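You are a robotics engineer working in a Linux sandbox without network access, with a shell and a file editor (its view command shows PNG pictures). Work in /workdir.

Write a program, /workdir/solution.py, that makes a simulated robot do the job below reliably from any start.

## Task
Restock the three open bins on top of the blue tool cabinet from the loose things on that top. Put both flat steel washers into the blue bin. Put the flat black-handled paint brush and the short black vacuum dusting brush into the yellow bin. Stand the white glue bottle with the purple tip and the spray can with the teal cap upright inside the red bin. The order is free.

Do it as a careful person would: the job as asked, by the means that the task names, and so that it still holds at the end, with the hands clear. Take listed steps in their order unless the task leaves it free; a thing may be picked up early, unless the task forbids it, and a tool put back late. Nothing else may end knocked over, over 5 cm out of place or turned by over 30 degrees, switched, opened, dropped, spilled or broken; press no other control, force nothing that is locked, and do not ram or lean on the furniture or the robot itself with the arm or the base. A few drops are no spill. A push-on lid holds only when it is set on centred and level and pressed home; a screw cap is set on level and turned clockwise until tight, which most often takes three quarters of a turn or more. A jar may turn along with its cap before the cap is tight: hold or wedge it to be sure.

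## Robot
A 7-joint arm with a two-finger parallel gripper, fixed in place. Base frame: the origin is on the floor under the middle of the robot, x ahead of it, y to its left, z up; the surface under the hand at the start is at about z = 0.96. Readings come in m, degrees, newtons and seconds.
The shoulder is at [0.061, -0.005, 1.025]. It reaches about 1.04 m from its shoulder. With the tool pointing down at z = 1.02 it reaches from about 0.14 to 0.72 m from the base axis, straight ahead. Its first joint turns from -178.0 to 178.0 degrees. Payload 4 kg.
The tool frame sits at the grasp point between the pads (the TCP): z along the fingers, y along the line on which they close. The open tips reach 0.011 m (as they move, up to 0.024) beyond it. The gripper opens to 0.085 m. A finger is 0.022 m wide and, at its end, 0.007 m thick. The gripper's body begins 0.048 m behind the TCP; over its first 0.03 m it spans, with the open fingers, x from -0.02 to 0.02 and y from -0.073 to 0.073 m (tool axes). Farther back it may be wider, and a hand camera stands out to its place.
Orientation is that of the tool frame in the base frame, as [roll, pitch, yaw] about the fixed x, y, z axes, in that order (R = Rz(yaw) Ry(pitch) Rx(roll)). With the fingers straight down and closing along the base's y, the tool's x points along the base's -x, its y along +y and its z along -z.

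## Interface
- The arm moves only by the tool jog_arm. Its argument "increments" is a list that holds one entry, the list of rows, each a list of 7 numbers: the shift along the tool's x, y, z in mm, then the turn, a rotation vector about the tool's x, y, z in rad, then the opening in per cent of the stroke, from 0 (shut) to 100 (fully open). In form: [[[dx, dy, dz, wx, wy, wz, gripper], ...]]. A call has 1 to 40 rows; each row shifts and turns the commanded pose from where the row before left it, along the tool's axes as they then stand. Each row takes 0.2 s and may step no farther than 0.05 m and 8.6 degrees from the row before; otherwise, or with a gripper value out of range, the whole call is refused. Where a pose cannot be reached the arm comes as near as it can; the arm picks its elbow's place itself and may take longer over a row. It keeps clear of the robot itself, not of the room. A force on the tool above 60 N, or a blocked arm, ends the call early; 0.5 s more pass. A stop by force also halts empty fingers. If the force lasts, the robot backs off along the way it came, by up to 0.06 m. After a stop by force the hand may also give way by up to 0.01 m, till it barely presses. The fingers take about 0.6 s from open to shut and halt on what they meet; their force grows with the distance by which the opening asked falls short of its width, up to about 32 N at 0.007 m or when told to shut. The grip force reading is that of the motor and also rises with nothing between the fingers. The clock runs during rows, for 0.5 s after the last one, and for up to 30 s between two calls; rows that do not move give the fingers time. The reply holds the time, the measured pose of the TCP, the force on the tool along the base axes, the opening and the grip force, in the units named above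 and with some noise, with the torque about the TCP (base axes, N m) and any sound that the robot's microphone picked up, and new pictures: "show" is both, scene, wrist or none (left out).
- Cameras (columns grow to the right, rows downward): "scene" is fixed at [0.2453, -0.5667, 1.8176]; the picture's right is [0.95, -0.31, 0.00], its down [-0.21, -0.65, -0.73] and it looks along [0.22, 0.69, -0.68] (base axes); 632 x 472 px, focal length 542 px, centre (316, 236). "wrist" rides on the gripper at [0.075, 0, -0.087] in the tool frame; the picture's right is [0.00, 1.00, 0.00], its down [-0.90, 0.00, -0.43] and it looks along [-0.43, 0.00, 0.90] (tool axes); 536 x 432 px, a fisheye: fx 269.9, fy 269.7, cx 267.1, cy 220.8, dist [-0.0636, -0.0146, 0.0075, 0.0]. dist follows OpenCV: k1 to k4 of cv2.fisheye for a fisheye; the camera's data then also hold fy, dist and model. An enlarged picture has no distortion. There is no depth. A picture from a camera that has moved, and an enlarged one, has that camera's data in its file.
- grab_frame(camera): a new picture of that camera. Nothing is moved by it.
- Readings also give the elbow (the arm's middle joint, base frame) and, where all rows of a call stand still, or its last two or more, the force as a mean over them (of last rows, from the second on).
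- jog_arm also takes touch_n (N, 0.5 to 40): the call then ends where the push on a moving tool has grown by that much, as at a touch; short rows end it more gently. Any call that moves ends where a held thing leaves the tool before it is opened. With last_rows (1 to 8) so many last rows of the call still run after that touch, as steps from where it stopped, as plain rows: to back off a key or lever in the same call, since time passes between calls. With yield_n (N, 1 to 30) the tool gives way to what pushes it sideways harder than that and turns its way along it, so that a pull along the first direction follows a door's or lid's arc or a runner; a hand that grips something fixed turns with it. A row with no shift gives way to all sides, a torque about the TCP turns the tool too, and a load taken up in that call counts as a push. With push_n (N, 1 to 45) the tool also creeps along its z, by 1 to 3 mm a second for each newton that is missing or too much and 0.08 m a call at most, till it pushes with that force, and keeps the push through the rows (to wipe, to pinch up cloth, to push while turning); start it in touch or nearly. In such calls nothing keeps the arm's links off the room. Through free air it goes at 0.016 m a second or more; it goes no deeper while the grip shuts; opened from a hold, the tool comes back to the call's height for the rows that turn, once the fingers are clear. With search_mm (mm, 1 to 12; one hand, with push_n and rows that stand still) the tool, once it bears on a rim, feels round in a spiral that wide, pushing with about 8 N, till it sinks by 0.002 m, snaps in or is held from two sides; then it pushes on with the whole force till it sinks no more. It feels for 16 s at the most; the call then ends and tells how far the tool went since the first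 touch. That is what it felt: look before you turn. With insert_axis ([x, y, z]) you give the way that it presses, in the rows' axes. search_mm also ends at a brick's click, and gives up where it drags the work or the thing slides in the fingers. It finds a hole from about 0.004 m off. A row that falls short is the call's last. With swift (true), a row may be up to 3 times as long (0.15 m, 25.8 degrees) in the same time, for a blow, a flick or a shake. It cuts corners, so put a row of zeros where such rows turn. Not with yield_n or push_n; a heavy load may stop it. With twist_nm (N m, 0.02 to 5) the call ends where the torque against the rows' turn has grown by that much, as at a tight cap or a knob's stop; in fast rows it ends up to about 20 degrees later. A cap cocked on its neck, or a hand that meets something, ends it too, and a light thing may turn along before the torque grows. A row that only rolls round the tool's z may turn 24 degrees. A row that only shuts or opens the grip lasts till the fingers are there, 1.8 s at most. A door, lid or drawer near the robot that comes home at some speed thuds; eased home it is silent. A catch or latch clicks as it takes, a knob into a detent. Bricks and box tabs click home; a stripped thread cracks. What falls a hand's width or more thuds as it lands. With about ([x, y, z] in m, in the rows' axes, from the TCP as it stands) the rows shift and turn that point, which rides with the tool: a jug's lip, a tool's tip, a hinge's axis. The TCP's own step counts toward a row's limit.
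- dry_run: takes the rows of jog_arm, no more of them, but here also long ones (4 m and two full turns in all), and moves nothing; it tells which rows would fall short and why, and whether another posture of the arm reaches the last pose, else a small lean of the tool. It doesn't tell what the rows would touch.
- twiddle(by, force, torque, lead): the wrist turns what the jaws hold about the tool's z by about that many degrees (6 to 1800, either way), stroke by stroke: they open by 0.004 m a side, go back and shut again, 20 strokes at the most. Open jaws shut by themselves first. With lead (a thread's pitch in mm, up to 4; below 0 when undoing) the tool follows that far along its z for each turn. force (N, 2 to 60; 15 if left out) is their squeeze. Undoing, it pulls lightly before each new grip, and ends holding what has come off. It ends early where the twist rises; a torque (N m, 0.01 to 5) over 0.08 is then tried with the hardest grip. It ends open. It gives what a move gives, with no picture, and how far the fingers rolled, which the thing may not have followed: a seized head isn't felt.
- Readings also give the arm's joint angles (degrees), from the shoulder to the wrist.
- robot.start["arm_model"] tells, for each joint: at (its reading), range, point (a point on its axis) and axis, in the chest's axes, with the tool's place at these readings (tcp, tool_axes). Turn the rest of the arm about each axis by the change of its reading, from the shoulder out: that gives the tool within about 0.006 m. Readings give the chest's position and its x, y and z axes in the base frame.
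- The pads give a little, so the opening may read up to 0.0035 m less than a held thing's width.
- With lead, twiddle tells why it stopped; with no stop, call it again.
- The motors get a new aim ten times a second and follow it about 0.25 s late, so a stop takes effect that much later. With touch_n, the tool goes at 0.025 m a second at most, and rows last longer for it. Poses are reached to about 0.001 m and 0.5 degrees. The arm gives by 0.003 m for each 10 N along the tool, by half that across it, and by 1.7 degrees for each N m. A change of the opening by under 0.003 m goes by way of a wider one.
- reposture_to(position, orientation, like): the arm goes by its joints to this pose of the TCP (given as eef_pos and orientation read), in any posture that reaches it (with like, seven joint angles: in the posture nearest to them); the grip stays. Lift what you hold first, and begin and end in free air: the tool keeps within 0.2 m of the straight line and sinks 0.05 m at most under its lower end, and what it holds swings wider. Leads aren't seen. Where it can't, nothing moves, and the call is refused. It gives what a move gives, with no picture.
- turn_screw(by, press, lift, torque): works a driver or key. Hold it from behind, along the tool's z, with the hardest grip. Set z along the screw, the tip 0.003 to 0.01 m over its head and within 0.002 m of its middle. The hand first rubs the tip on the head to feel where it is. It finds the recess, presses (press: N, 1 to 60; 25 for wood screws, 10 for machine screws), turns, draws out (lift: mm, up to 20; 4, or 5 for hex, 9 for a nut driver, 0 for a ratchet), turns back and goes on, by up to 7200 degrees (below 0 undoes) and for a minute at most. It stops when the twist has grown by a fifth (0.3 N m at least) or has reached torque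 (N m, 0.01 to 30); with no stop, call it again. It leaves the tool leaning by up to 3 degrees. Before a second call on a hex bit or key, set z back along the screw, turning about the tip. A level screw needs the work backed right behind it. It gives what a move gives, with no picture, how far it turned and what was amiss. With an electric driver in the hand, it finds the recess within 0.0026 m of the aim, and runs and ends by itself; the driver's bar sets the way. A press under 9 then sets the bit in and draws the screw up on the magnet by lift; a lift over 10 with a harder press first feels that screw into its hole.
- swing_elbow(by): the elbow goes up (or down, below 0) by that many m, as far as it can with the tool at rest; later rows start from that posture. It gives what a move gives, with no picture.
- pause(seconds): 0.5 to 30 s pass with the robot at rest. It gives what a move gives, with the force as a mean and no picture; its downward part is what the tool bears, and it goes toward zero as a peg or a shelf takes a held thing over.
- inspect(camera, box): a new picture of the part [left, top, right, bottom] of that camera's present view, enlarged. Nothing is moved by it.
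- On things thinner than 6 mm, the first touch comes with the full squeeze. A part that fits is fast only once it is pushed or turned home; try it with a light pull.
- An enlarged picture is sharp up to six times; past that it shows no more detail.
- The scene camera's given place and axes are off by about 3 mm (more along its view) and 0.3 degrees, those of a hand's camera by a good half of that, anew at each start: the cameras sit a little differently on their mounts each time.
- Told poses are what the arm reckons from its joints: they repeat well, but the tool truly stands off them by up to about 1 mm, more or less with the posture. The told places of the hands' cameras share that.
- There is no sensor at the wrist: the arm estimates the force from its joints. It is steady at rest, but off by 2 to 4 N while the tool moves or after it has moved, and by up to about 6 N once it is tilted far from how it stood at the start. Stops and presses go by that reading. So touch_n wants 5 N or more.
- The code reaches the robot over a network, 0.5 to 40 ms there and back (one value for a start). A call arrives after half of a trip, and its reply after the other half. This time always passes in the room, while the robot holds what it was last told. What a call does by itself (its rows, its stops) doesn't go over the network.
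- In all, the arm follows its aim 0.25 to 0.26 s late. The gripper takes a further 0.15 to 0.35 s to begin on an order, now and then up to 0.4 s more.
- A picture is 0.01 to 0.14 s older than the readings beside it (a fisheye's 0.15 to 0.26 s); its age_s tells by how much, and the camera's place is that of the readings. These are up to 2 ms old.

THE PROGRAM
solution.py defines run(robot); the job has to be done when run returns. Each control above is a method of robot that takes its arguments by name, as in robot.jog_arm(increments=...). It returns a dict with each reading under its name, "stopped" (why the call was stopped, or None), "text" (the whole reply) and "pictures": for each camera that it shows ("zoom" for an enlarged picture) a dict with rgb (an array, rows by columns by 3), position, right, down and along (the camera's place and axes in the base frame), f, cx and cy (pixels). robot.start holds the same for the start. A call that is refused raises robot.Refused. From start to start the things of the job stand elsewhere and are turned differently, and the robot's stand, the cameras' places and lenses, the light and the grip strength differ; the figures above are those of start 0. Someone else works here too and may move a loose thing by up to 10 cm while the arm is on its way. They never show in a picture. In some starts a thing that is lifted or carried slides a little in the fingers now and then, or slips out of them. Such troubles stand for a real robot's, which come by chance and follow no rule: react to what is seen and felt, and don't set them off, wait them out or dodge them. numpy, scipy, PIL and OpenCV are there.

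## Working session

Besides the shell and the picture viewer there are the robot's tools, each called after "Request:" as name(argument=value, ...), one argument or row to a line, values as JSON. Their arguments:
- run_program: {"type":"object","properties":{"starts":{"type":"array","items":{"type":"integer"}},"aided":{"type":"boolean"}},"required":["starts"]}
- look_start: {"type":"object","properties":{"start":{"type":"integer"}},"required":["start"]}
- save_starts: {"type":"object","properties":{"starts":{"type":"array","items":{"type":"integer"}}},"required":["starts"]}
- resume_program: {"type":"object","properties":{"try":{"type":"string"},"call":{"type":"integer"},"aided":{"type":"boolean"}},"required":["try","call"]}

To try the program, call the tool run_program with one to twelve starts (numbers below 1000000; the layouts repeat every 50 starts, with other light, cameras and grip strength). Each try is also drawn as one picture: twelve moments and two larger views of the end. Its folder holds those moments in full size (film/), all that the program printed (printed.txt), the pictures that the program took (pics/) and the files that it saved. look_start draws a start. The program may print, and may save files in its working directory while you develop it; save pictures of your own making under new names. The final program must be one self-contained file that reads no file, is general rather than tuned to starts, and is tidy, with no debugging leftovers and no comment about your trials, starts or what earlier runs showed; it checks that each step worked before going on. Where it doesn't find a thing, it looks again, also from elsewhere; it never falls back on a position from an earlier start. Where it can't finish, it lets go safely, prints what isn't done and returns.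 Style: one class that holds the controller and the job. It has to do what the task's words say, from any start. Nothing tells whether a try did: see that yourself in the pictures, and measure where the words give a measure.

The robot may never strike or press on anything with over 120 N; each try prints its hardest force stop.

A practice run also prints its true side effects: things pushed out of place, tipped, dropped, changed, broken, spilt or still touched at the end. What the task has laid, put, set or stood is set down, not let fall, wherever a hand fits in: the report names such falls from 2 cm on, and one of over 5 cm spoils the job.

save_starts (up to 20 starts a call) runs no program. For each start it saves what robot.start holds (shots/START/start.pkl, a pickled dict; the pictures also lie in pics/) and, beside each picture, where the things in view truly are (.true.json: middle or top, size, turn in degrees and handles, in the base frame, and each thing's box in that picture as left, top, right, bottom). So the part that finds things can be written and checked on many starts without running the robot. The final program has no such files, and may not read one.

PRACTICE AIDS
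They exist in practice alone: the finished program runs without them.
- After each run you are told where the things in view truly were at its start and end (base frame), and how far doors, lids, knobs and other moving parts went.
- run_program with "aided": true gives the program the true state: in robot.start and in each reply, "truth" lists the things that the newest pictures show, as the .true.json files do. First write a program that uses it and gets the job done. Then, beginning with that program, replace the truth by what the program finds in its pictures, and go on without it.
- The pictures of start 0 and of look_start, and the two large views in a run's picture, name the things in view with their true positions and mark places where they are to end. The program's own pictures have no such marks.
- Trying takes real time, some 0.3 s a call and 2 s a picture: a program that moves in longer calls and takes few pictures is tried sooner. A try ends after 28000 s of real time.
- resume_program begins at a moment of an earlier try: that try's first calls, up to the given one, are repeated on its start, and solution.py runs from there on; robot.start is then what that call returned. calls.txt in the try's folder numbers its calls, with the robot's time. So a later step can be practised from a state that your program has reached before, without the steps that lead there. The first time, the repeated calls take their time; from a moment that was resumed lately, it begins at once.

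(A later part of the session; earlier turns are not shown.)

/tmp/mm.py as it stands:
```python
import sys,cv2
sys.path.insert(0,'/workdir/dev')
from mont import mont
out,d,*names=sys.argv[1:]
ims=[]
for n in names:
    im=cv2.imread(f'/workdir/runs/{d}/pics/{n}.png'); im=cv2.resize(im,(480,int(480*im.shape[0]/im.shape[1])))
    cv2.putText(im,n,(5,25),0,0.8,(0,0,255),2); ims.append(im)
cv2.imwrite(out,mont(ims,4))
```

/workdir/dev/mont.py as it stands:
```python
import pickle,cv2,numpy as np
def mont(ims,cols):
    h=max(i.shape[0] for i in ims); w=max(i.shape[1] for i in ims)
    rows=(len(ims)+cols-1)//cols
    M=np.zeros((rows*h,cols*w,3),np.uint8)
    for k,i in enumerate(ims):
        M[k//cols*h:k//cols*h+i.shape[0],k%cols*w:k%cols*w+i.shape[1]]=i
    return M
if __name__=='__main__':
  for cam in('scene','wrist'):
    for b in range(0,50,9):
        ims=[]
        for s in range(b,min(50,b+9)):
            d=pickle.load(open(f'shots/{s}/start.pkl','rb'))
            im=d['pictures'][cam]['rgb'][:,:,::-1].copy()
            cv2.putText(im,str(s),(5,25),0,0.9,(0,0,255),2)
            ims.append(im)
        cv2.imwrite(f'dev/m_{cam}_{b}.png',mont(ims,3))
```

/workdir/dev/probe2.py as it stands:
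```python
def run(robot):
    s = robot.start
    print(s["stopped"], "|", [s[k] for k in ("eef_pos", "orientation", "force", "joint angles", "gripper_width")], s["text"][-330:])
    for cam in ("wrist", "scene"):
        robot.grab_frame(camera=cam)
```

View /tmp/a.png

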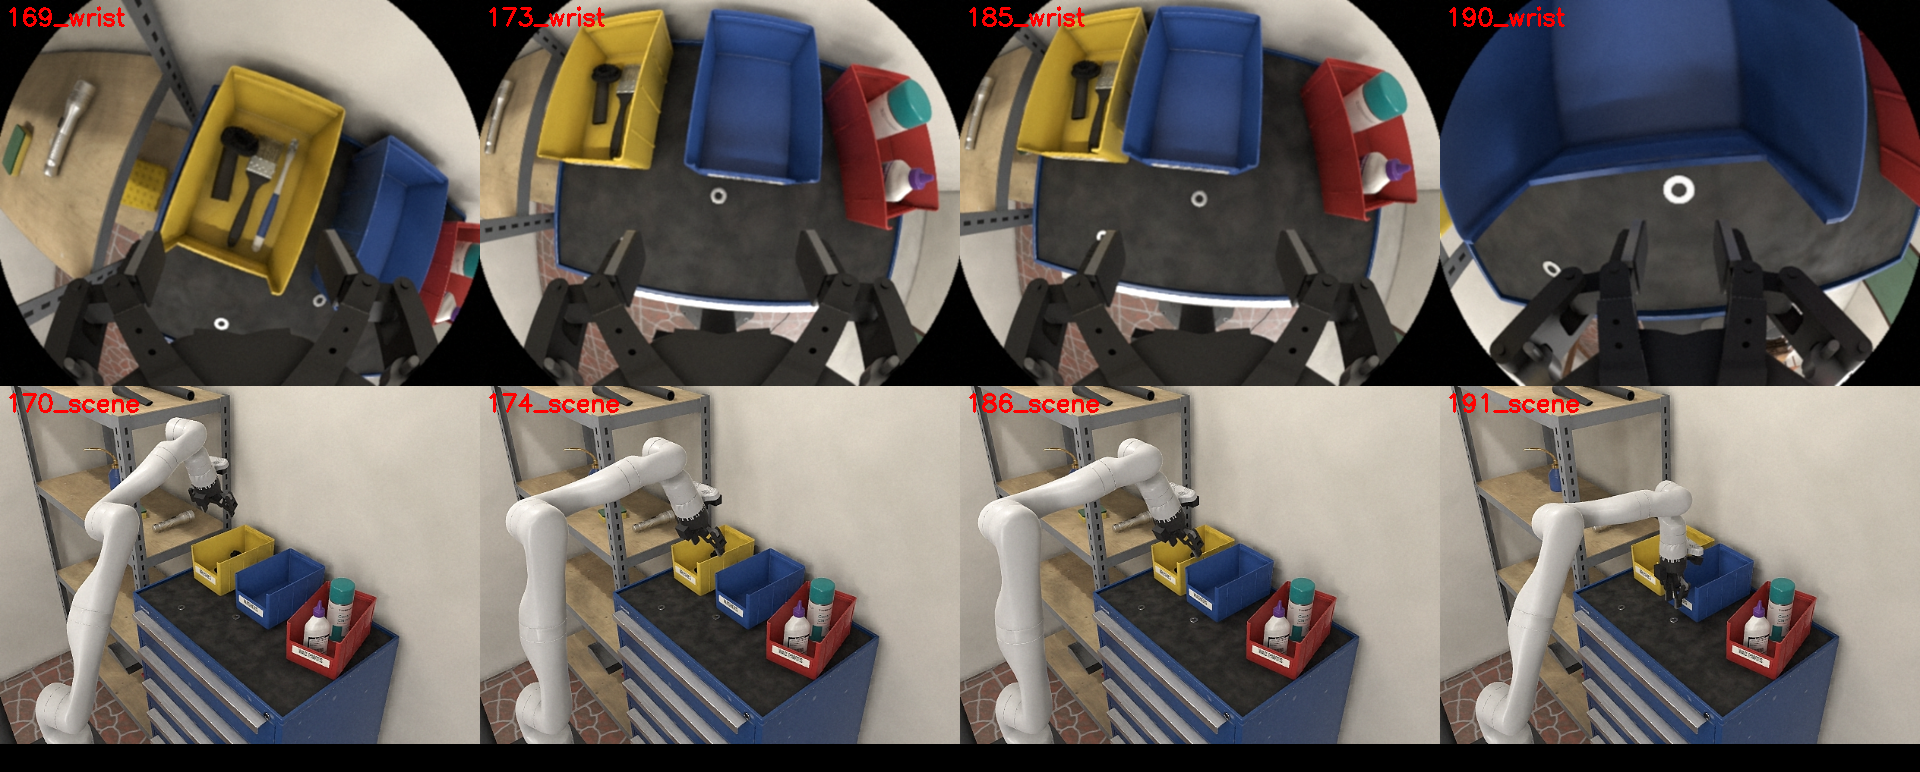

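```bash
cd /workdir && cp dev/probe2.py solution.py; python3 /tmp/mm.py /tmp/a.png 077_start2074 100_wrist 106_wrist 111_wrist 124_wrist 134_wrist 138_wrist 148_wrist 171_wrist 101_scene 112_scene 125_scene 135_scene
```

```text
(no output)
```

Request:
resume_program(
  try="077_start2075",
  call=159,
)

```text
start 2075: the program ran to its end; ended at 287 s after 2 calls; force stops 0; side effects: none; picture: runs/078_start2075/film.png
truly, at the start (base frame, m): washer middle [0.516, 0.21, 0.961], turned 146.0 degrees; parts bin middle [0.757, 0.03, 1.022], turned -90.0 degrees; washer middle [0.613, 0.065, 0.961], turned 174.0 degrees; black-handled paint brush middle [0.631, 0.15, 0.966], turned -90.0 degrees; parts bin middle [0.757, 0.25, 1.022], turned -90.0 degrees; black dusting brush attachment middle [0.558, 0.252, 0.979], turned -87.0 degrees; glue bottle middle [0.526, -0.172, 1.047], turned 171.0 degrees; parts bin top [0.725, -0.2, 0.964], turned -75.0 degrees; contact cleaner can middle [0.482, -0.262, 1.041], turned 4.0 degrees; lid middle [0.482, -0.262, 1.113], turned 4.0 degrees
truly, at the end (base frame, m): washer middle [0.516, 0.21, 0.961], turned 146.0 degrees; parts bin middle [0.756, 0.075, 1.022], turned -90.0 degrees; washer middle [0.613, 0.065, 0.961], turned 174.0 degrees; black-handled paint brush middle [0.742, 0.244, 0.97], turned -90.0 degrees; parts bin middle [0.757, 0.25, 1.022], turned -90.0 degrees; black dusting brush attachment middle [0.772, 0.283, 0.987], turned -81.0 degrees; glue bottle middle [0.666, -0.2, 1.051], turned 154.0 degrees; parts bin top [0.725, -0.2, 0.964], turned -75.0 degrees; contact cleaner can middle [0.771, -0.187, 1.045], turned -7.0 degrees; top tool cabinet drawer middle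 [0.558, 0.03, 0.841], slid to 0.0 (shut 0.0, open 0.375); parts bin middle [0.725, -0.2, 1.022], turned -75.0 degrees; lid middle [0.771, -0.187, 1.117], turned -7.0 degrees; second tool cabinet drawer middle [0.558, 0.03, 0.694], slid to 0.0 (shut 0.0, open 0.375)
truly, parts that move: top tool cabinet drawer slides from 0 (shut) to 375 (open) mm: 0 at the start, 0 to 0 on the way, 0 at the end; second tool cabinet drawer slides from 0 (shut) to 375 (open) mm: 0 at the start, 0 to 0 on the way, 0 at the end
None | [[0.5836, 0.0927, 1.0376], [170.6, -36.4, -35.5], [1.3, 0.4, -0.3], [52.2, 27.4, 33.4, 88.2, 24.6, 59.8, -72.7], 0.0024] 31]
wrist_torque: [0.04, 0.27, -0.09]
gripper_width: 0.0024
finger_force: 0.0
joint angles: [52.2, 27.4, 33.4, 88.2, 24.6, 59.8, -72.7]
elbow: [0.1861, 0.151, 1.397]
joints allow a turn about the tool's z of: [170.0, -270.0]
chest position: [0.0001, -0.0001, 1.0248]
chest axes: [[1.0, 0.0, 0.0], [0.0, 1.0, 0.0], [0.0, 0.0, 1.0]]
```

Request:
resume_program(
  try="077_start2075",
  call=162,
)

```text
start 2075: the program ran to its end; ended at 295 s after 2 calls; force stops 0; side effects: washer is still touched; picture: runs/079_start2075/film.png
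truly, at the start (base frame, m): washer middle [0.516, 0.21, 0.961], turned 146.0 degrees; parts bin middle [0.757, 0.03, 1.022], turned -90.0 degrees; washer middle [0.613, 0.065, 0.961], turned 174.0 degrees; black-handled paint brush middle [0.631, 0.15, 0.966], turned -90.0 degrees; parts bin middle [0.757, 0.25, 1.022], turned -90.0 degrees; black dusting brush attachment middle [0.558, 0.252, 0.979], turned -87.0 degrees; glue bottle middle [0.526, -0.172, 1.047], turned 171.0 degrees; parts bin top [0.725, -0.2, 0.964], turned -75.0 degrees; contact cleaner can middle [0.482, -0.262, 1.041], turned 4.0 degrees; lid middle [0.482, -0.262, 1.113], turned 4.0 degrees
truly, at the end (base frame, m): washer middle [0.516, 0.21, 0.961], turned 146.0 degrees; parts bin middle [0.756, 0.075, 1.022], turned -90.0 degrees; washer middle [0.6, 0.058, 0.961], turned 174.0 degrees; parts bin middle [0.757, 0.25, 1.022], turned -90.0 degrees; black dusting brush attachment middle [0.772, 0.283, 0.987], turned -81.0 degrees; glue bottle middle [0.666, -0.2, 1.051], turned 154.0 degrees; parts bin top [0.725, -0.2, 0.964], turned -75.0 degrees; contact cleaner can middle [0.771, -0.187, 1.045], turned -7.0 degrees; top tool cabinet drawer middle [0.558, 0.03, 0.841], slid to 0.0 (shut 0.0, open 0.375); parts bin middle [0.725, -0.2, 1.022], turned -75.0 degrees; second tool cabinet drawer middle [0.558, 0.03, 0.694], slid to 0.0 (shut 0.0, open 0.375); lid middle [0.771, -0.187, 1.117], turned -7.0 degrees; third tool cabinet drawer middle [0.558, 0.03, 0.547], slid to 0.0 (shut 0.0, open 0.375)
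truly, parts that move: top tool cabinet drawer slides from 0 (shut) to 375 (open) mm: 0 at the start, 0 to 0 on the way, 0 at the end; second tool cabinet drawer slides from 0 (shut) to 375 (open) mm: 0 at the start, 0 to 0 on the way, 0 at the end; third tool cabinet drawer slides from 0 (shut) to 375 (open) mm: 0 at the start, 0 to 0 on the way, 0 at the end
None | [[0.5939, 0.0583, 0.9877], [170.6, -36.4, -35.5], [1.8, 0.5, 2.0], [48.5, 29.9, 34.0, 94.8, 25.3, 49.4, -73.5], 0.0024] 98]
wrist_torque: [0.15, 0.06, -0.08]
gripper_width: 0.0024
finger_force: 0.0
joint angles: [48.5, 29.9, 34.0, 94.8, 25.3, 49.4, -73.5]
elbow: [0.2061, 0.155, 1.388]
joints allow a turn about the tool's z of: [170.0, -270.0]
chest position: [0.0001, -0.0001, 1.0248]
chest axes: [[1.0, 0.0, 0.0], [0.0, 1.0, 0.0], [0.0, 0.0, 1.0]]
```

```bash
cd /workdir && cp dev/final_v6.py solution.py
```

```text
(no output)
```

View /tmp/a.png

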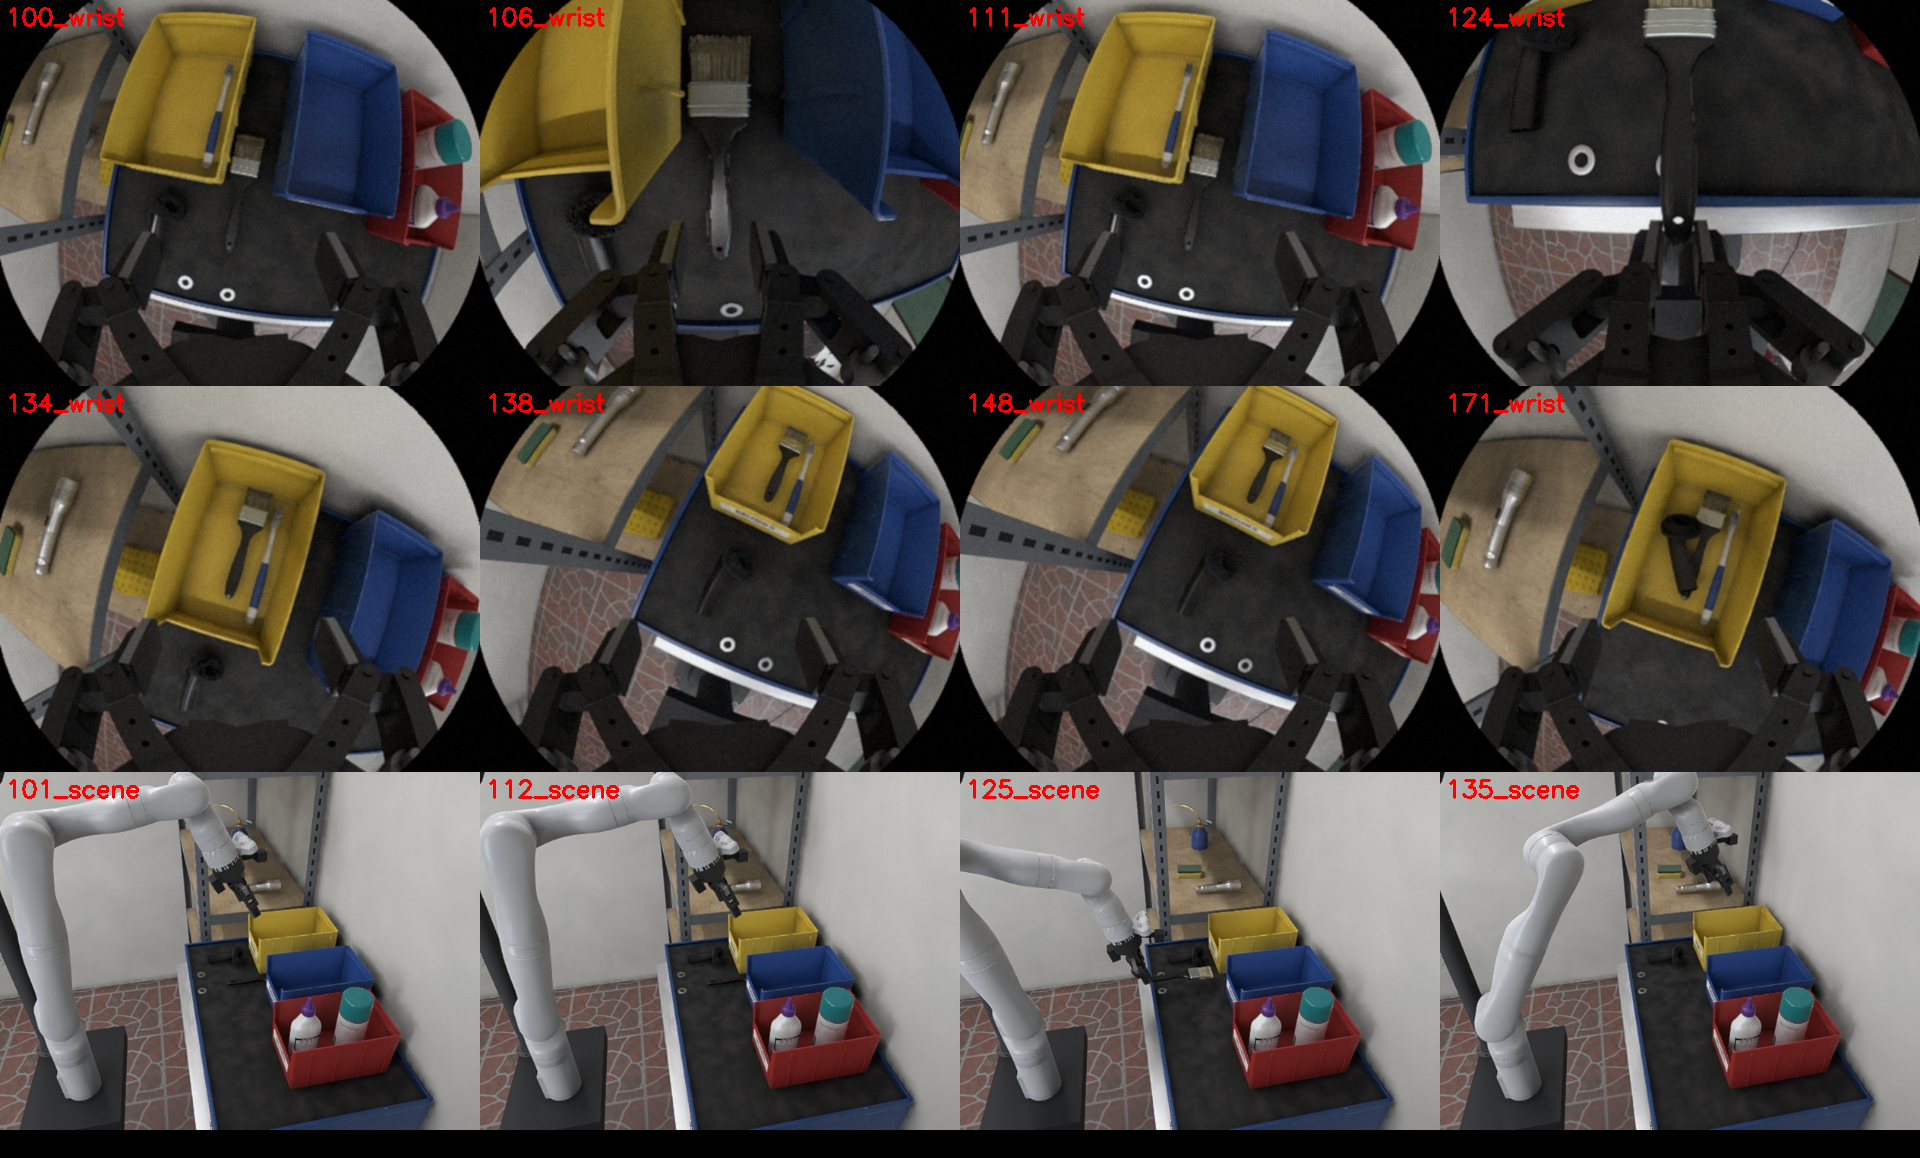

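```bash
cd /workdir && cat dev/nudge.py; echo ------; cat dev/tail_shove.py; echo ------; cat dev/tail_log.py; echo -----; ls runs | wc -l; ls runs/073_*/ | head -20; grep -l "drawn back" runs/*/printed.txt; ls src
```

```text
import sys,glob,pickle,numpy as np
for d in sorted(sum((glob.glob(f'/workdir/runs/{a}') for a in sys.argv[1:]),[])):
    st,L=pickle.load(open(d+'/log.pkl','rb')); B=[]; out=[]
    for i,(n,k,r) in enumerate(L,1):
        if n=='jog_arm': last=f"{len(k['increments'][0])}r t{k.get('touch_n')} z{r['eef_pos'][2]:.3f} w{r['gripper_width']*1000:.0f}"
        for t in r.get('truth') or []:
            if t['name']=='parts bin' and 'centre' in t:
                c=np.r_[t['centre'][:2],t['yaw']/1000]; m=[b for b in B if np.linalg.norm((b-c)[:2])<0.09]
                if not m: B.append(c)
                elif abs(m[0]-c).max()>0.0009: out.append(f"#{i} y{c[1]:.2f} {(1000*(c-m[0])).round().astype(int).tolist()} {last}"); m[0][:]=c
    if out: print(d.split('/')[-1],'; '.join(out[:6]))
------


class Dev(Logged):
    def run(s):
        s.survey()
        rng=np.random.default_rng(int(s.robot.start['pictures']['scene']['rgb'].sum()))
        # washer drags
        out=[]
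        th=max([t for t in s.things if t.kind=='washer'],key=lambda t:distance(t.base[None,:3,3]+(0,0,0.01),s.obstacles()[0])[0])
        for k in TALL: s.stow([t for t in s.things if t.kind==k][0])
        real=s.plan_drag
        for i in range(8):
            pitch,roll=[(0.48,0),(0.25,0),(0.5,0.3),(0.7,0)][i//2]
            corner=shift(np.clip(0.1*pitch,-0.011,0.011),np.clip(0.05*roll,-0.008,0.008))
            touch=ground(*th.base[:2,3],0.2,0.0025)@turn(y=-pitch)@turn(x=-roll)@DOWN@corner@shift(z=-tip_reach(AJAR)); mv=shift(0.025*(-1)**(i+1))
            s.plan_drag=lambda t:(touch,mv,0)
            s.drag(th); z=max(t['centre'][2] for t in s.robot.truth if t['name']=='washer')
            s.look_from(th.base[:3,3]); seen=s.look_again(th,True); out.append(f"{1000*aside(seen.base,th.base):.0f}{'^' if z>0.97 else ''}"); th.base=seen.base
        s.plan_drag=real; print('drag errors',*out)
        home=s.homes['red']; far=home[0,3]-s.cabinet.base[0,3]>0.05
        s.homes['red']=shift(-0.06 if far else 0.05,0)@home@turn(z=rng.uniform(-0.08,0.08)); s.straighten('red'); s.homes['red']=home; s.move_bin('red',home)
        print([(t['centre'],t['yaw']) for t in s.robot.truth if t['name']=='parts bin' and 'centre' in t and t['centre'][1]<-0.1])
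        real2=s.is_done; s.is_done=lambda t: t.kind in FLAT or real2(t)
        Restocker.run(s)
------


import pickle as _pickle, time as _time, traceback as _tb
NAMES={'black dusting brush attachment':'dusting brush','black-handled paint brush':'paint brush','contact cleaner can':'spray can','glue bottle':'glue bottle','parts bin':'bin','washer':'washer','toothbrush':'toothbrush'}
def truth_bodies(things):
    out=[]
    for t in things:
        k=NAMES.get(t['name'])
        if not k: continue
        c=t.get('centre',t.get('top')); yaw=np.radians(t['yaw'])
        if k=='dusting brush': b=body(k,ground(c[0],c[1],yaw+np.radians(87))@shift(0,0.0145),lying(0.018,-1.9))
        elif k=='toothbrush': b=body(k,ground(c[0],c[1],yaw,0.004),solids=[(0,0,0.0085,0.095,0.0075,0.0085,0)])
        else: b=body(k,ground(c[0],c[1],yaw+np.pi/2))
        if not any(o.kind==k and np.linalg.norm(o.base[:2,3]-b.base[:2,3])<0.005 for o in out): out.append(b)
    return out
class Spy:
    def __init__(s,robot):
        s._r=robot; s.start=robot.start; s.Refused=robot.Refused; s.f=open('notes.txt','w'); s.log=[]; s.truth=[]; s.n=0
    def __getattr__(s,name):
        def call(**kw):
            r=getattr(s._r,name)(**kw); s.n+=1
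            s.log.append((name,kw,r))
            if r.get('truth'): s.truth=r['truth']
            if 'eef_pos' in r:
                o={k:v for k,v in kw.items() if k!='increments'}
                print(f"#{s.n}",name,len(kw['increments'][0]) if 'increments' in kw else '',o or '','t',r['clock'],r['eef_pos'],r['orientation'],'F',r['force'],'w',r['gripper_width'],r['finger_force'],'q',[round(v) for v in r['joint angles']],r['stopped'] or '',[l for l in r['text'].split('\n') if 'heard' in l or 'short' in l] or '',file=s.f,flush=True)
            else: print(f"#{s.n}",name,kw,file=s.f,flush=True)
            return r
        return call
class Logged(Restocker):
    def note(s,*w):
        print('   ',f'[{_time.process_time():.0f}]',*[round(float(x),3) if isinstance(x,(float,np.floating)) else x.round(3).tolist() if isinstance(x,np.ndarray) else x for x in w],file=s.robot.f,flush=True)
def run(robot):
    spy=Spy(robot)
    try: Dev(spy).run()
    except Exception: _tb.print_exc(); _tb.print_exc(file=spy.f)
    finally:
        spy.f.flush(); _pickle.dump((dict(robot.start),[(n,k,dict(r)) for n,k,r in spy.log]),open('log.pkl','wb'))
Dev=Logged
-----
305
runs/073_start176/:
calls.txt
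film
film.png
log.pkl
notes.txt
pics
printed.txt
solution.py

runs/073_start178/:
calls.txt
film
film.png
log.pkl
notes.txt
pics
printed.txt
solution.py

runs/053_start198/printed.txt
runs/053_start2000/printed.txt
runs/053_start2001/printed.txt
runs/077_start2075/printed.txt
a_head.py
b_see.py
c_look.py
d_plan.py
e_move.py
f_job.py
```

```bash
cd /workdir && ls -d runs/*/log.pkl | wc -l; time python3 dev/nudge.py $(ls -d runs/*/log.pkl | cut -d/ -f2) 2>&1 | cut -c1-330
```

```text
185
Traceback (most recent call last):
  File "/workdir/dev/nudge.py", line 3, in <module>
    st,L=pickle.load(open(d+'/log.pkl','rb')); B=[]; out=[]
    ^^^^
ValueError: too many values to unpack (expected 2)
real	0m0.152s
user	0m0.199s
sys	0m0.028s
```

```bash
cd /workdir && for d in $(ls -d runs/*/log.pkl | cut -d/ -f2); do python3 dev/nudge.py $d 2>/dev/null; done | cut -c1-260
```

```text
008_start0 #93 y0.25 [0, -2, 1] 27r t7 z1.106 w28; #97 y0.24 [-1, -6, 2] 27r t7 z1.026 w28
012_start1 #77 y0.25 [0, 2, 0] 3r tNone z0.990 w25
012_start3 #179 y0.08 [1, -2, 1] 3r tNone z0.989 w30
012_start6 #77 y0.20 [0, 2, 0] 3r tNone z0.990 w25; #176 y-0.02 [2, -1, 0] 3r tNone z0.988 w30; #226 y-0.02 [1, 1, 0] 3r tNone z0.988 w30
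017_start5 #4 y-0.18 [1, -2, 1] 18r tNone z0.987 w38; #38 y0.03 [-2, -1, 0] 17r t6 z0.992 w38; #42 y0.03 [-1, 0, 0] 4r tNone z0.997 w22; #46 y0.03 [-1, -1, -1] 3r tNone z0.991 w38; #47 y0.03 [0, 0, 1] 3r tNone z0.995 w38; #49 y0.03 [-4, -1, -1] 10r t6 z0.990 w
018_start7 #152 y0.25 [2, 0, 0] 10r tNone z0.995 w0
019_start69 #145 y0.30 [0, -4, 0] 29r t8 z1.040 w28; #150 y0.29 [2, -8, 0] 28r t8 z1.026 w28; #151 y0.28 [0, -3, 0] 24r t6 z1.002 w28; #154 y0.28 [0, -1, 0] 3r tNone z1.002 w38
019_start71 #132 y0.25 [0, -2, 0] 3r tNone z0.993 w25
020_start100 #96 y0.25 [0, -1, 0] 3r tNone z0.991 w25
020_start101 #145 y0.03 [-1, 0, 0] 3r tNone z0.988 w30
020_start102 #96 y0.30 [0, 2, 0] 3r tNone z0.990 w26; #175 y0.08 [1, 1, 0] 3r tNone z0.990 w30
022_start106 #98 y0.20 [0, -1, 0] 3r tNone z0.990 w25
022_start109 #197 y0.25 [0, -2, 1] 3r tNone z0.994 w25
022_start110 #94 y0.25 [0, 1, 0] 3r tNone z0.989 w25
022_start112 #91 y0.30 [1, 0, 0] 23r t6 z0.993 w18; #92 y0.30 [1, -4, 1] 3r tNone z0.994 w25
022_start113 #45 y-0.22 [0, 0, -1] 23r t6 z1.086 w66
024_start108 #225 y0.25 [0, -2, 0] 3r tNone z0.993 w25
024_start121 #495 y0.25 [0, -4, 1] 3r tNone z0.993 w25
025_start115 #116 y0.25 [0, -2, 0] 3r tNone z0.994 w25
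025_start118 #102 y0.25 [0, -1, 0] 3r tNone z0.992 w25
025_start121 #108 y0.25 [0, -1, 0] 3r tNone z0.993 w25
027_start124 #74 y-0.02 [9, -2, 2] 3r tNone z1.121 w85
028_start124 #72 y-0.20 [0, -1, 0] 3r tNone z1.121 w85; #117 y-0.20 [-1, 2, -1] 14r t8 z0.992 w60; #118 y-0.20 [0, 1, 0] 3r tNone z0.992 w29; #119 y-0.19 [-1, 4, -1] 40r tNone z1.109 w29
029_start126 #46 y-0.14 [9, -1, 2] 3r tNone z1.098 w85; #84 y-0.14 [5, 0, -1] 14r t8 z1.077 w0
029_start127 #47 y-0.23 [4, 0, 359] 3r tNone z1.097 w85
029_start129 #82 y-0.20 [-3, 0, 0] 3r tNone z1.000 w70; #84 y-0.33 [-6, -5, 5] 4r tNone z1.083 w69; #85 y-0.33 [-1, 1, -22] 8r t6 z1.083 w69; #86 y-0.34 [-7, -10, 264] 3r tNone z1.083 w85; #88 y0.03 [-1, 3, -2] 25r tNone z1.220 w85
030_start127 #47 y-0.23 [8, 1, 358] 3r tNone z1.096 w85; #89 y-0.23 [1, 0, 0] 14r t8 z0.999 w85
030_start130 #47 y-0.16 [2, 5, -2] 3r tNone z1.098 w85
031_start174 #106 y0.20 [-2, 3, -1] 3r tNone z0.988 w25
032_start175 #278 y0.03 [-2, -1, 0] 3r tNone z0.989 w30
032_start178 #173 y-0.01 [1, 0, 0] 3r tNone z0.989 w30
032_start179 #108 y0.25 [0, -1, 0] 3r tNone z0.994 w25
032_start180 #102 y0.25 [1, 1, 0] 3r tNone z0.989 w25
032_start182 #106 y0.30 [0, -1, 0] 3r tNone z0.994 w25
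032_start186 #99 y0.25 [0, -2, 1] 3r tNone z0.995 w25
033_start187 #211 y0.00 [-7, 5, 0] 7r tNone z0.991 w0; #212 y0.00 [-1, 0, 0] 6r tNone z1.045 w0; #225 y0.00 [1, 0, 0] 3r tNone z0.988 w26
034_start198 #420 y0.06 [-45, 67, -16] 40r tNone z0.986 w0; #420 y0.21 [0, 15, -6] 40r tNone z0.986 w0; #421 y0.08 [-25, 26, -3] 16r tNone z0.989 w0; #421 y0.22 [-4, 9, -8] 16r tNone z0.989 w0; #422 y0.06 [-28, -20, -2] 6r tNone z1.042 w0; #422 y0.21 [3, -14, 
035_start170 #105 y0.25 [0, 1, 0] 3r tNone z0.989 w25; #172 y-0.16 [13, -3, -5] 22r tNone z1.069 w23; #174 y-0.16 [0, -1, 0] 29r tNone z1.222 w85; #213 y0.04 [-31, 0, 0] 10r tNone z0.988 w0; #214 y0.04 [-1, 0, 0] 6r tNone z1.047 w0; #215 y0.04 [3, -8, 2] 14r t
035_start194 #212 y-0.03 [-44, 2, 0] 13r tNone z0.992 w0; #213 y-0.03 [-1, 4, -1] 6r tNone z1.051 w0; #214 y-0.03 [0, 2, 0] 15r tNone z1.220 w85; #351 y0.18 [-78, -16, -10] 30r tNone z0.988 w0; #352 y0.19 [-1, 3, -1] 6r tNone z1.046 w0; #361 y0.19 [1, 2, 0] 15
035_start199 #207 y0.02 [-11, -1, -1] 6r tNone z0.989 w0; #208 y0.03 [0, 5, -1] 6r tNone z1.047 w0; #209 y0.03 [1, 3, 0] 16r tNone z1.219 w85
036_start194 #292 y-0.02 [-5, -1, 0] 3r tNone z0.988 w30
037_start202 #99 y0.30 [0, 1, 0] 3r tNone z0.990 w25; #190 y0.08 [-2, -1, 0] 3r tNone z0.988 w30
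037_start208 #298 y0.03 [-3, 1, 0] 3r tNone z0.991 w30
040_start214 #238 y0.03 [4, 1, 0] 3r tNone z0.990 w24; #282 y0.03 [6, 2, 1] 3r tNone z0.990 w26; #283 y0.03 [3, 1, 0] 3r tNone z0.990 w22; #326 y0.04 [3, 1, 0] 3r tNone z0.990 w25; #332 y0.03 [0, -1, 0] 3r tNone z0.990 w30
040_start215 #268 y0.03 [1, 0, 0] 3r tNone z0.990 w26; #299 y0.03 [1, 3, 0] 3r tNone z0.990 w25; #343 y0.03 [1, 0, 0] 3r tNone z0.991 w24; #344 y0.03 [0, -1, 0] 3r tNone z0.991 w23; #386 y0.03 [1, 0, 0] 3r tNone z0.990 w26; #387 y0.03 [3, -1, -1] 3r tNone z0.9
040_start217 #345 y0.08 [3, 2, 0] 3r tNone z0.990 w26; #351 y0.08 [0, 1, 0] 3r tNone z0.989 w30
040_start218 #219 y0.03 [1, 3, 0] 3r tNone z0.990 w26; #220 y0.03 [-1, 0, 0] 3r tNone z0.991 w23; #221 y0.03 [-1, 0, 0] 9r tNone z1.021 w23; #243 y0.03 [1, 1, 0] 3r tNone z0.991 w23
040_start223 #396 y0.30 [0, -1, 0] 3r tNone z0.993 w25
041_start219 #276 y0.08 [1, 0, 0] 3r tNone z0.990 w25
041_start221 #116 y0.25 [-1, -2, 1] 3r tNone z0.989 w25
041_start247 #246 y0.03 [1, 1, 0] 3r tNone z0.990 w25
047_start1034 #229 y0.03 [1, 0, 0] 3r tNone z0.990 w30
047_start1067 #114 y0.30 [-1, 2, 0] 3r tNone z0.990 w25
047_start17 #127 y0.30 [0, -1, 0] 3r tNone z0.992 w25
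047_start30 #244 y0.03 [3, -1, 0] 3r tNone z0.990 w26
049_start2004 #173 y0.03 [1, 0, 0] 3r tNone z0.989 w30
052_start2005 #207 y0.03 [1, 0, 0] 3r tNone z0.990 w30
052_start2007 #49 y-0.15 [56, 4, 5] 19r tNone z1.234 w0
052_start208 #233 y0.03 [-1, 0, 0] 3r tNone z0.991 w30
052_start210 #168 y0.03 [-2, 0, 0] 3r tNone z0.989 w30
053_start198 #182 y-0.21 [0, 1, 0] 3r tNone z1.093 w3; #183 y-0.21 [-60, 0, 2] 17r t15 z1.093 w3; #219 y-0.21 [0, 2, -1] 3r tNone z1.092 w3; #220 y-0.21 [58, 0, -2] 16r t15 z1.092 w3; #221 y-0.21 [1, 0, 0] 3r tNone z1.092 w25
053_start2000 #181 y-0.15 [0, -1, 0] 3r tNone z1.091 w3; #182 y-0.15 [50, -1, 2] 16r t15 z1.091 w3; #219 y-0.15 [0, -1, 0] 3r tNone z1.091 w3; #220 y-0.15 [-48, 1, -2] 15r t15 z1.091 w3
053_start2001 #179 y-0.19 [-56, 1, -1] 17r t15 z1.090 w3; #214 y-0.19 [0, -1, 0] 3r tNone z1.091 w3; #215 y-0.19 [50, 2, 0] 15r t15 z1.091 w3
061_start2012 #76 y-0.14 [1, 0, 0] 3r tNone z1.115 w85
061_start2015 #76 y0.03 [1, 0, 0] 3r tNone z1.115 w85
061_start2018 #75 y-0.16 [10, 1, -2] 3r tNone z1.115 w85
061_start2019 #77 y-0.14 [1, 0, 0] 3r tNone z1.115 w85
061_start2029 #74 y-0.20 [2, -1, 1] 3r tNone z1.114 w85; #109 y-0.20 [2, 0, 0] 14r t8 z1.051 w3; #117 y-0.20 [1, 0, 0] 14r t8 z1.059 w2; #133 y-0.20 [2, -1, 0] 14r t8 z1.056 w4; #180 y-0.20 [2, 1, 0] 14r t8 z1.039 w4; #196 y-0.20 [2, -1, 0] 14r t8 z1.058 w4
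061_start2035 #47 y-0.24 [2, 1, -1] 3r tNone z1.088 w85; #93 y-0.24 [1, 1, 0] 3r tNone z1.080 w66; #97 y-0.24 [6, 2, -3] 40r t25 z1.034 w65; #98 y-0.24 [3, 0, 0] 38r t25 z1.016 w65; #99 y-0.24 [0, -1, 0] 3r tNone z1.016 w85; #181 y-0.03 [0, 1, 0] 3r tNone z1.0
062_start2022 #46 y-0.18 [1, 0, 0] 3r tNone z1.089 w85; #81 y-0.18 [1, -1, 0] 14r t8 z1.080 w85; #82 y-0.18 [1, 0, 0] 3r tNone z1.080 w66
062_start2029 #76 y-0.20 [3, -1, 0] 3r tNone z1.114 w85
062_start2034 #46 y-0.18 [1, 0, 0] 3r tNone z1.089 w85
062_start2035 #47 y-0.24 [13, 2, -2] 3r tNone z1.089 w85; #83 y-0.23 [0, 3, -2] 3r tNone z1.048 w66
072_start2053 #128 y0.30 [0, 2, 0] 3r tNone z0.989 w25; #184 y0.08 [2, 0, 0] 3r tNone z0.991 w30; #213 y0.08 [0, 1, 0] 3r tNone z0.990 w30
073_start178 #233 y0.25 [0, 2, -1] 7r t8 z1.030 w27
073_start202 #116 y0.30 [-2, 4, -1] 3r tNone z0.991 w25
073_start2053 #109 y0.30 [0, -1, 0] 3r tNone z0.990 w25
```

```bash
cd /workdir && cp dev/probe2.py solution.py
```

```text
(no output)
```

Request:
resume_program(
  try="077_start2074",
  call=106,
)

```text
start 2074: the program ran to its end; ended at 174 s after 2 calls; force stops 0; side effects: paint brush is still touched; picture: runs/080_start2074/film.png
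truly, at the start (base frame, m): washer middle [0.423, 0.159, 0.961], turned 139.0 degrees; parts bin middle [0.707, -0.02, 1.022], turned -90.0 degrees; washer middle [0.417, 0.087, 0.961], turned -11.0 degrees; black-handled paint brush middle [0.581, 0.1, 0.966], turned -90.0 degrees; parts bin middle [0.707, 0.2, 1.022], turned -90.0 degrees; black dusting brush attachment middle [0.508, 0.202, 0.979], turned -87.0 degrees; glue bottle middle [0.474, 0.022, 1.047], turned -104.0 degrees; contact cleaner can middle [0.469, -0.307, 1.041], turned 112.0 degrees
truly, at the end (base frame, m): washer middle [0.423, 0.159, 0.961], turned 139.0 degrees; parts bin middle [0.707, -0.02, 1.022], turned -90.0 degrees; washer middle [0.417, 0.087, 0.961], turned -11.0 degrees; black-handled paint brush middle [0.647, 0.101, 0.966], turned -90.0 degrees; parts bin middle [0.707, 0.2, 1.022], turned -90.0 degrees; black dusting brush attachment middle [0.508, 0.202, 0.979], turned -87.0 degrees; glue bottle middle [0.62, -0.183, 1.051], turned -179.0 degrees; contact cleaner can middle [0.722, -0.198, 1.045], turned 80.0 degrees; top tool cabinet drawer middle [0.508, -0.02, 0.841], slid to 0.0 (shut 0.0, open 0.375); parts bin middle [0.677, -0.197, 1.022], turned -90.0 degrees; lid middle [0.722, -0.198, 1.117], turned 80.0 degrees; torch middle [0.68, 0.515, 1.053], turned -5.0 degrees
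truly, parts that move: top tool cabinet drawer slides from 0 (shut) to 375 (open) mm: 0 at the start, 0 to 0 on the way, 0 at the end; second tool cabinet drawer slides from 0 (shut) to 375 (open) mm: 0 at the start, 0 to 0 on the way, 0 at the end
None | [[0.5567, 0.1007, 0.9861], [-179.7, -17.2, 0.0], [1.1, -1.0, 6.3], [24.4, 18.9, 14.5, 98.3, -2.2, 46.4, -10.0], 0.018] wrist_torque: [0.03, 0.38, 0.09]
gripper_width: 0.018
finger_force: 44.0
joint angles: [24.4, 18.9, 14.5, 98.3, -2.2, 46.4, -10.0]
elbow: [0.1882, 0.0519, 1.4219]
joints allow a turn about the tool's z of: [220.0, -240.0]
chest position: [0.0001, 0.0, 1.0247]
chest axes: [[1.0, 0.0, 0.0001], [0.0, 1.0, 0.0], [-0.0001, 0.0, 1.0]]
```

Request:
resume_program(
  try="077_start2074",
  call=108,
)

```text
start 2074: the program ran to its end; ended at 188 s after 2 calls; force stops 0; side effects: paint brush is still touched; picture: runs/081_start2074/film.png
truly, at the start (base frame, m): washer middle [0.423, 0.159, 0.961], turned 139.0 degrees; parts bin middle [0.707, -0.02, 1.022], turned -90.0 degrees; washer middle [0.417, 0.087, 0.961], turned -11.0 degrees; black-handled paint brush middle [0.581, 0.1, 0.966], turned -90.0 degrees; parts bin middle [0.707, 0.2, 1.022], turned -90.0 degrees; black dusting brush attachment middle [0.508, 0.202, 0.979], turned -87.0 degrees; glue bottle middle [0.474, 0.022, 1.047], turned -104.0 degrees; contact cleaner can middle [0.469, -0.307, 1.041], turned 112.0 degrees
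truly, at the end (base frame, m): washer middle [0.423, 0.159, 0.961], turned 139.0 degrees; parts bin middle [0.707, -0.02, 1.022], turned -90.0 degrees; washer middle [0.417, 0.087, 0.961], turned -11.0 degrees; black-handled paint brush middle [0.463, 0.082, 1.012], turned -90.0 degrees; parts bin middle [0.707, 0.2, 1.022], turned -90.0 degrees; black dusting brush attachment middle [0.508, 0.202, 0.979], turned -87.0 degrees; glue bottle middle [0.62, -0.183, 1.051], turned -179.0 degrees; parts bin top [0.677, -0.197, 0.964], turned -90.0 degrees; contact cleaner can middle [0.722, -0.198, 1.045], turned 80.0 degrees; top tool cabinet drawer middle [0.508, -0.02, 0.841], slid to 0.0 (shut 0.0, open 0.375); parts bin middle [0.677, -0.197, 1.022], turned -90.0 degrees
truly, parts that move: top tool cabinet drawer slides from 0 (shut) to 375 (open) mm: 0 at the start, 0 to 0 on the way, 0 at the end
None | [[0.3719, 0.0819, 1.0319], [-179.7, -17.7, -0.1], [1.5, 0.6, -1.0], [30.8, -8.7, 9.3, 119.9, 9.5, 52.4, -26.2], 0.018] 0.46]
wrist_torque: [-0.23, 0.23, 0.05]
gripper_width: 0.018
finger_force: 44.0
joint angles: [30.8, -8.7, 9.3, 119.9, 9.5, 52.4, -26.2]
elbow: [0.0092, -0.0371, 1.4409]
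joints allow a turn about the tool's z of: [150.0, -280.0]
chest position: [0.0002, 0.0, 1.0247]
chest axes: [[1.0, 0.0, 0.0], [0.0, 1.0, 0.0], [0.0, 0.0, 1.0]]
```

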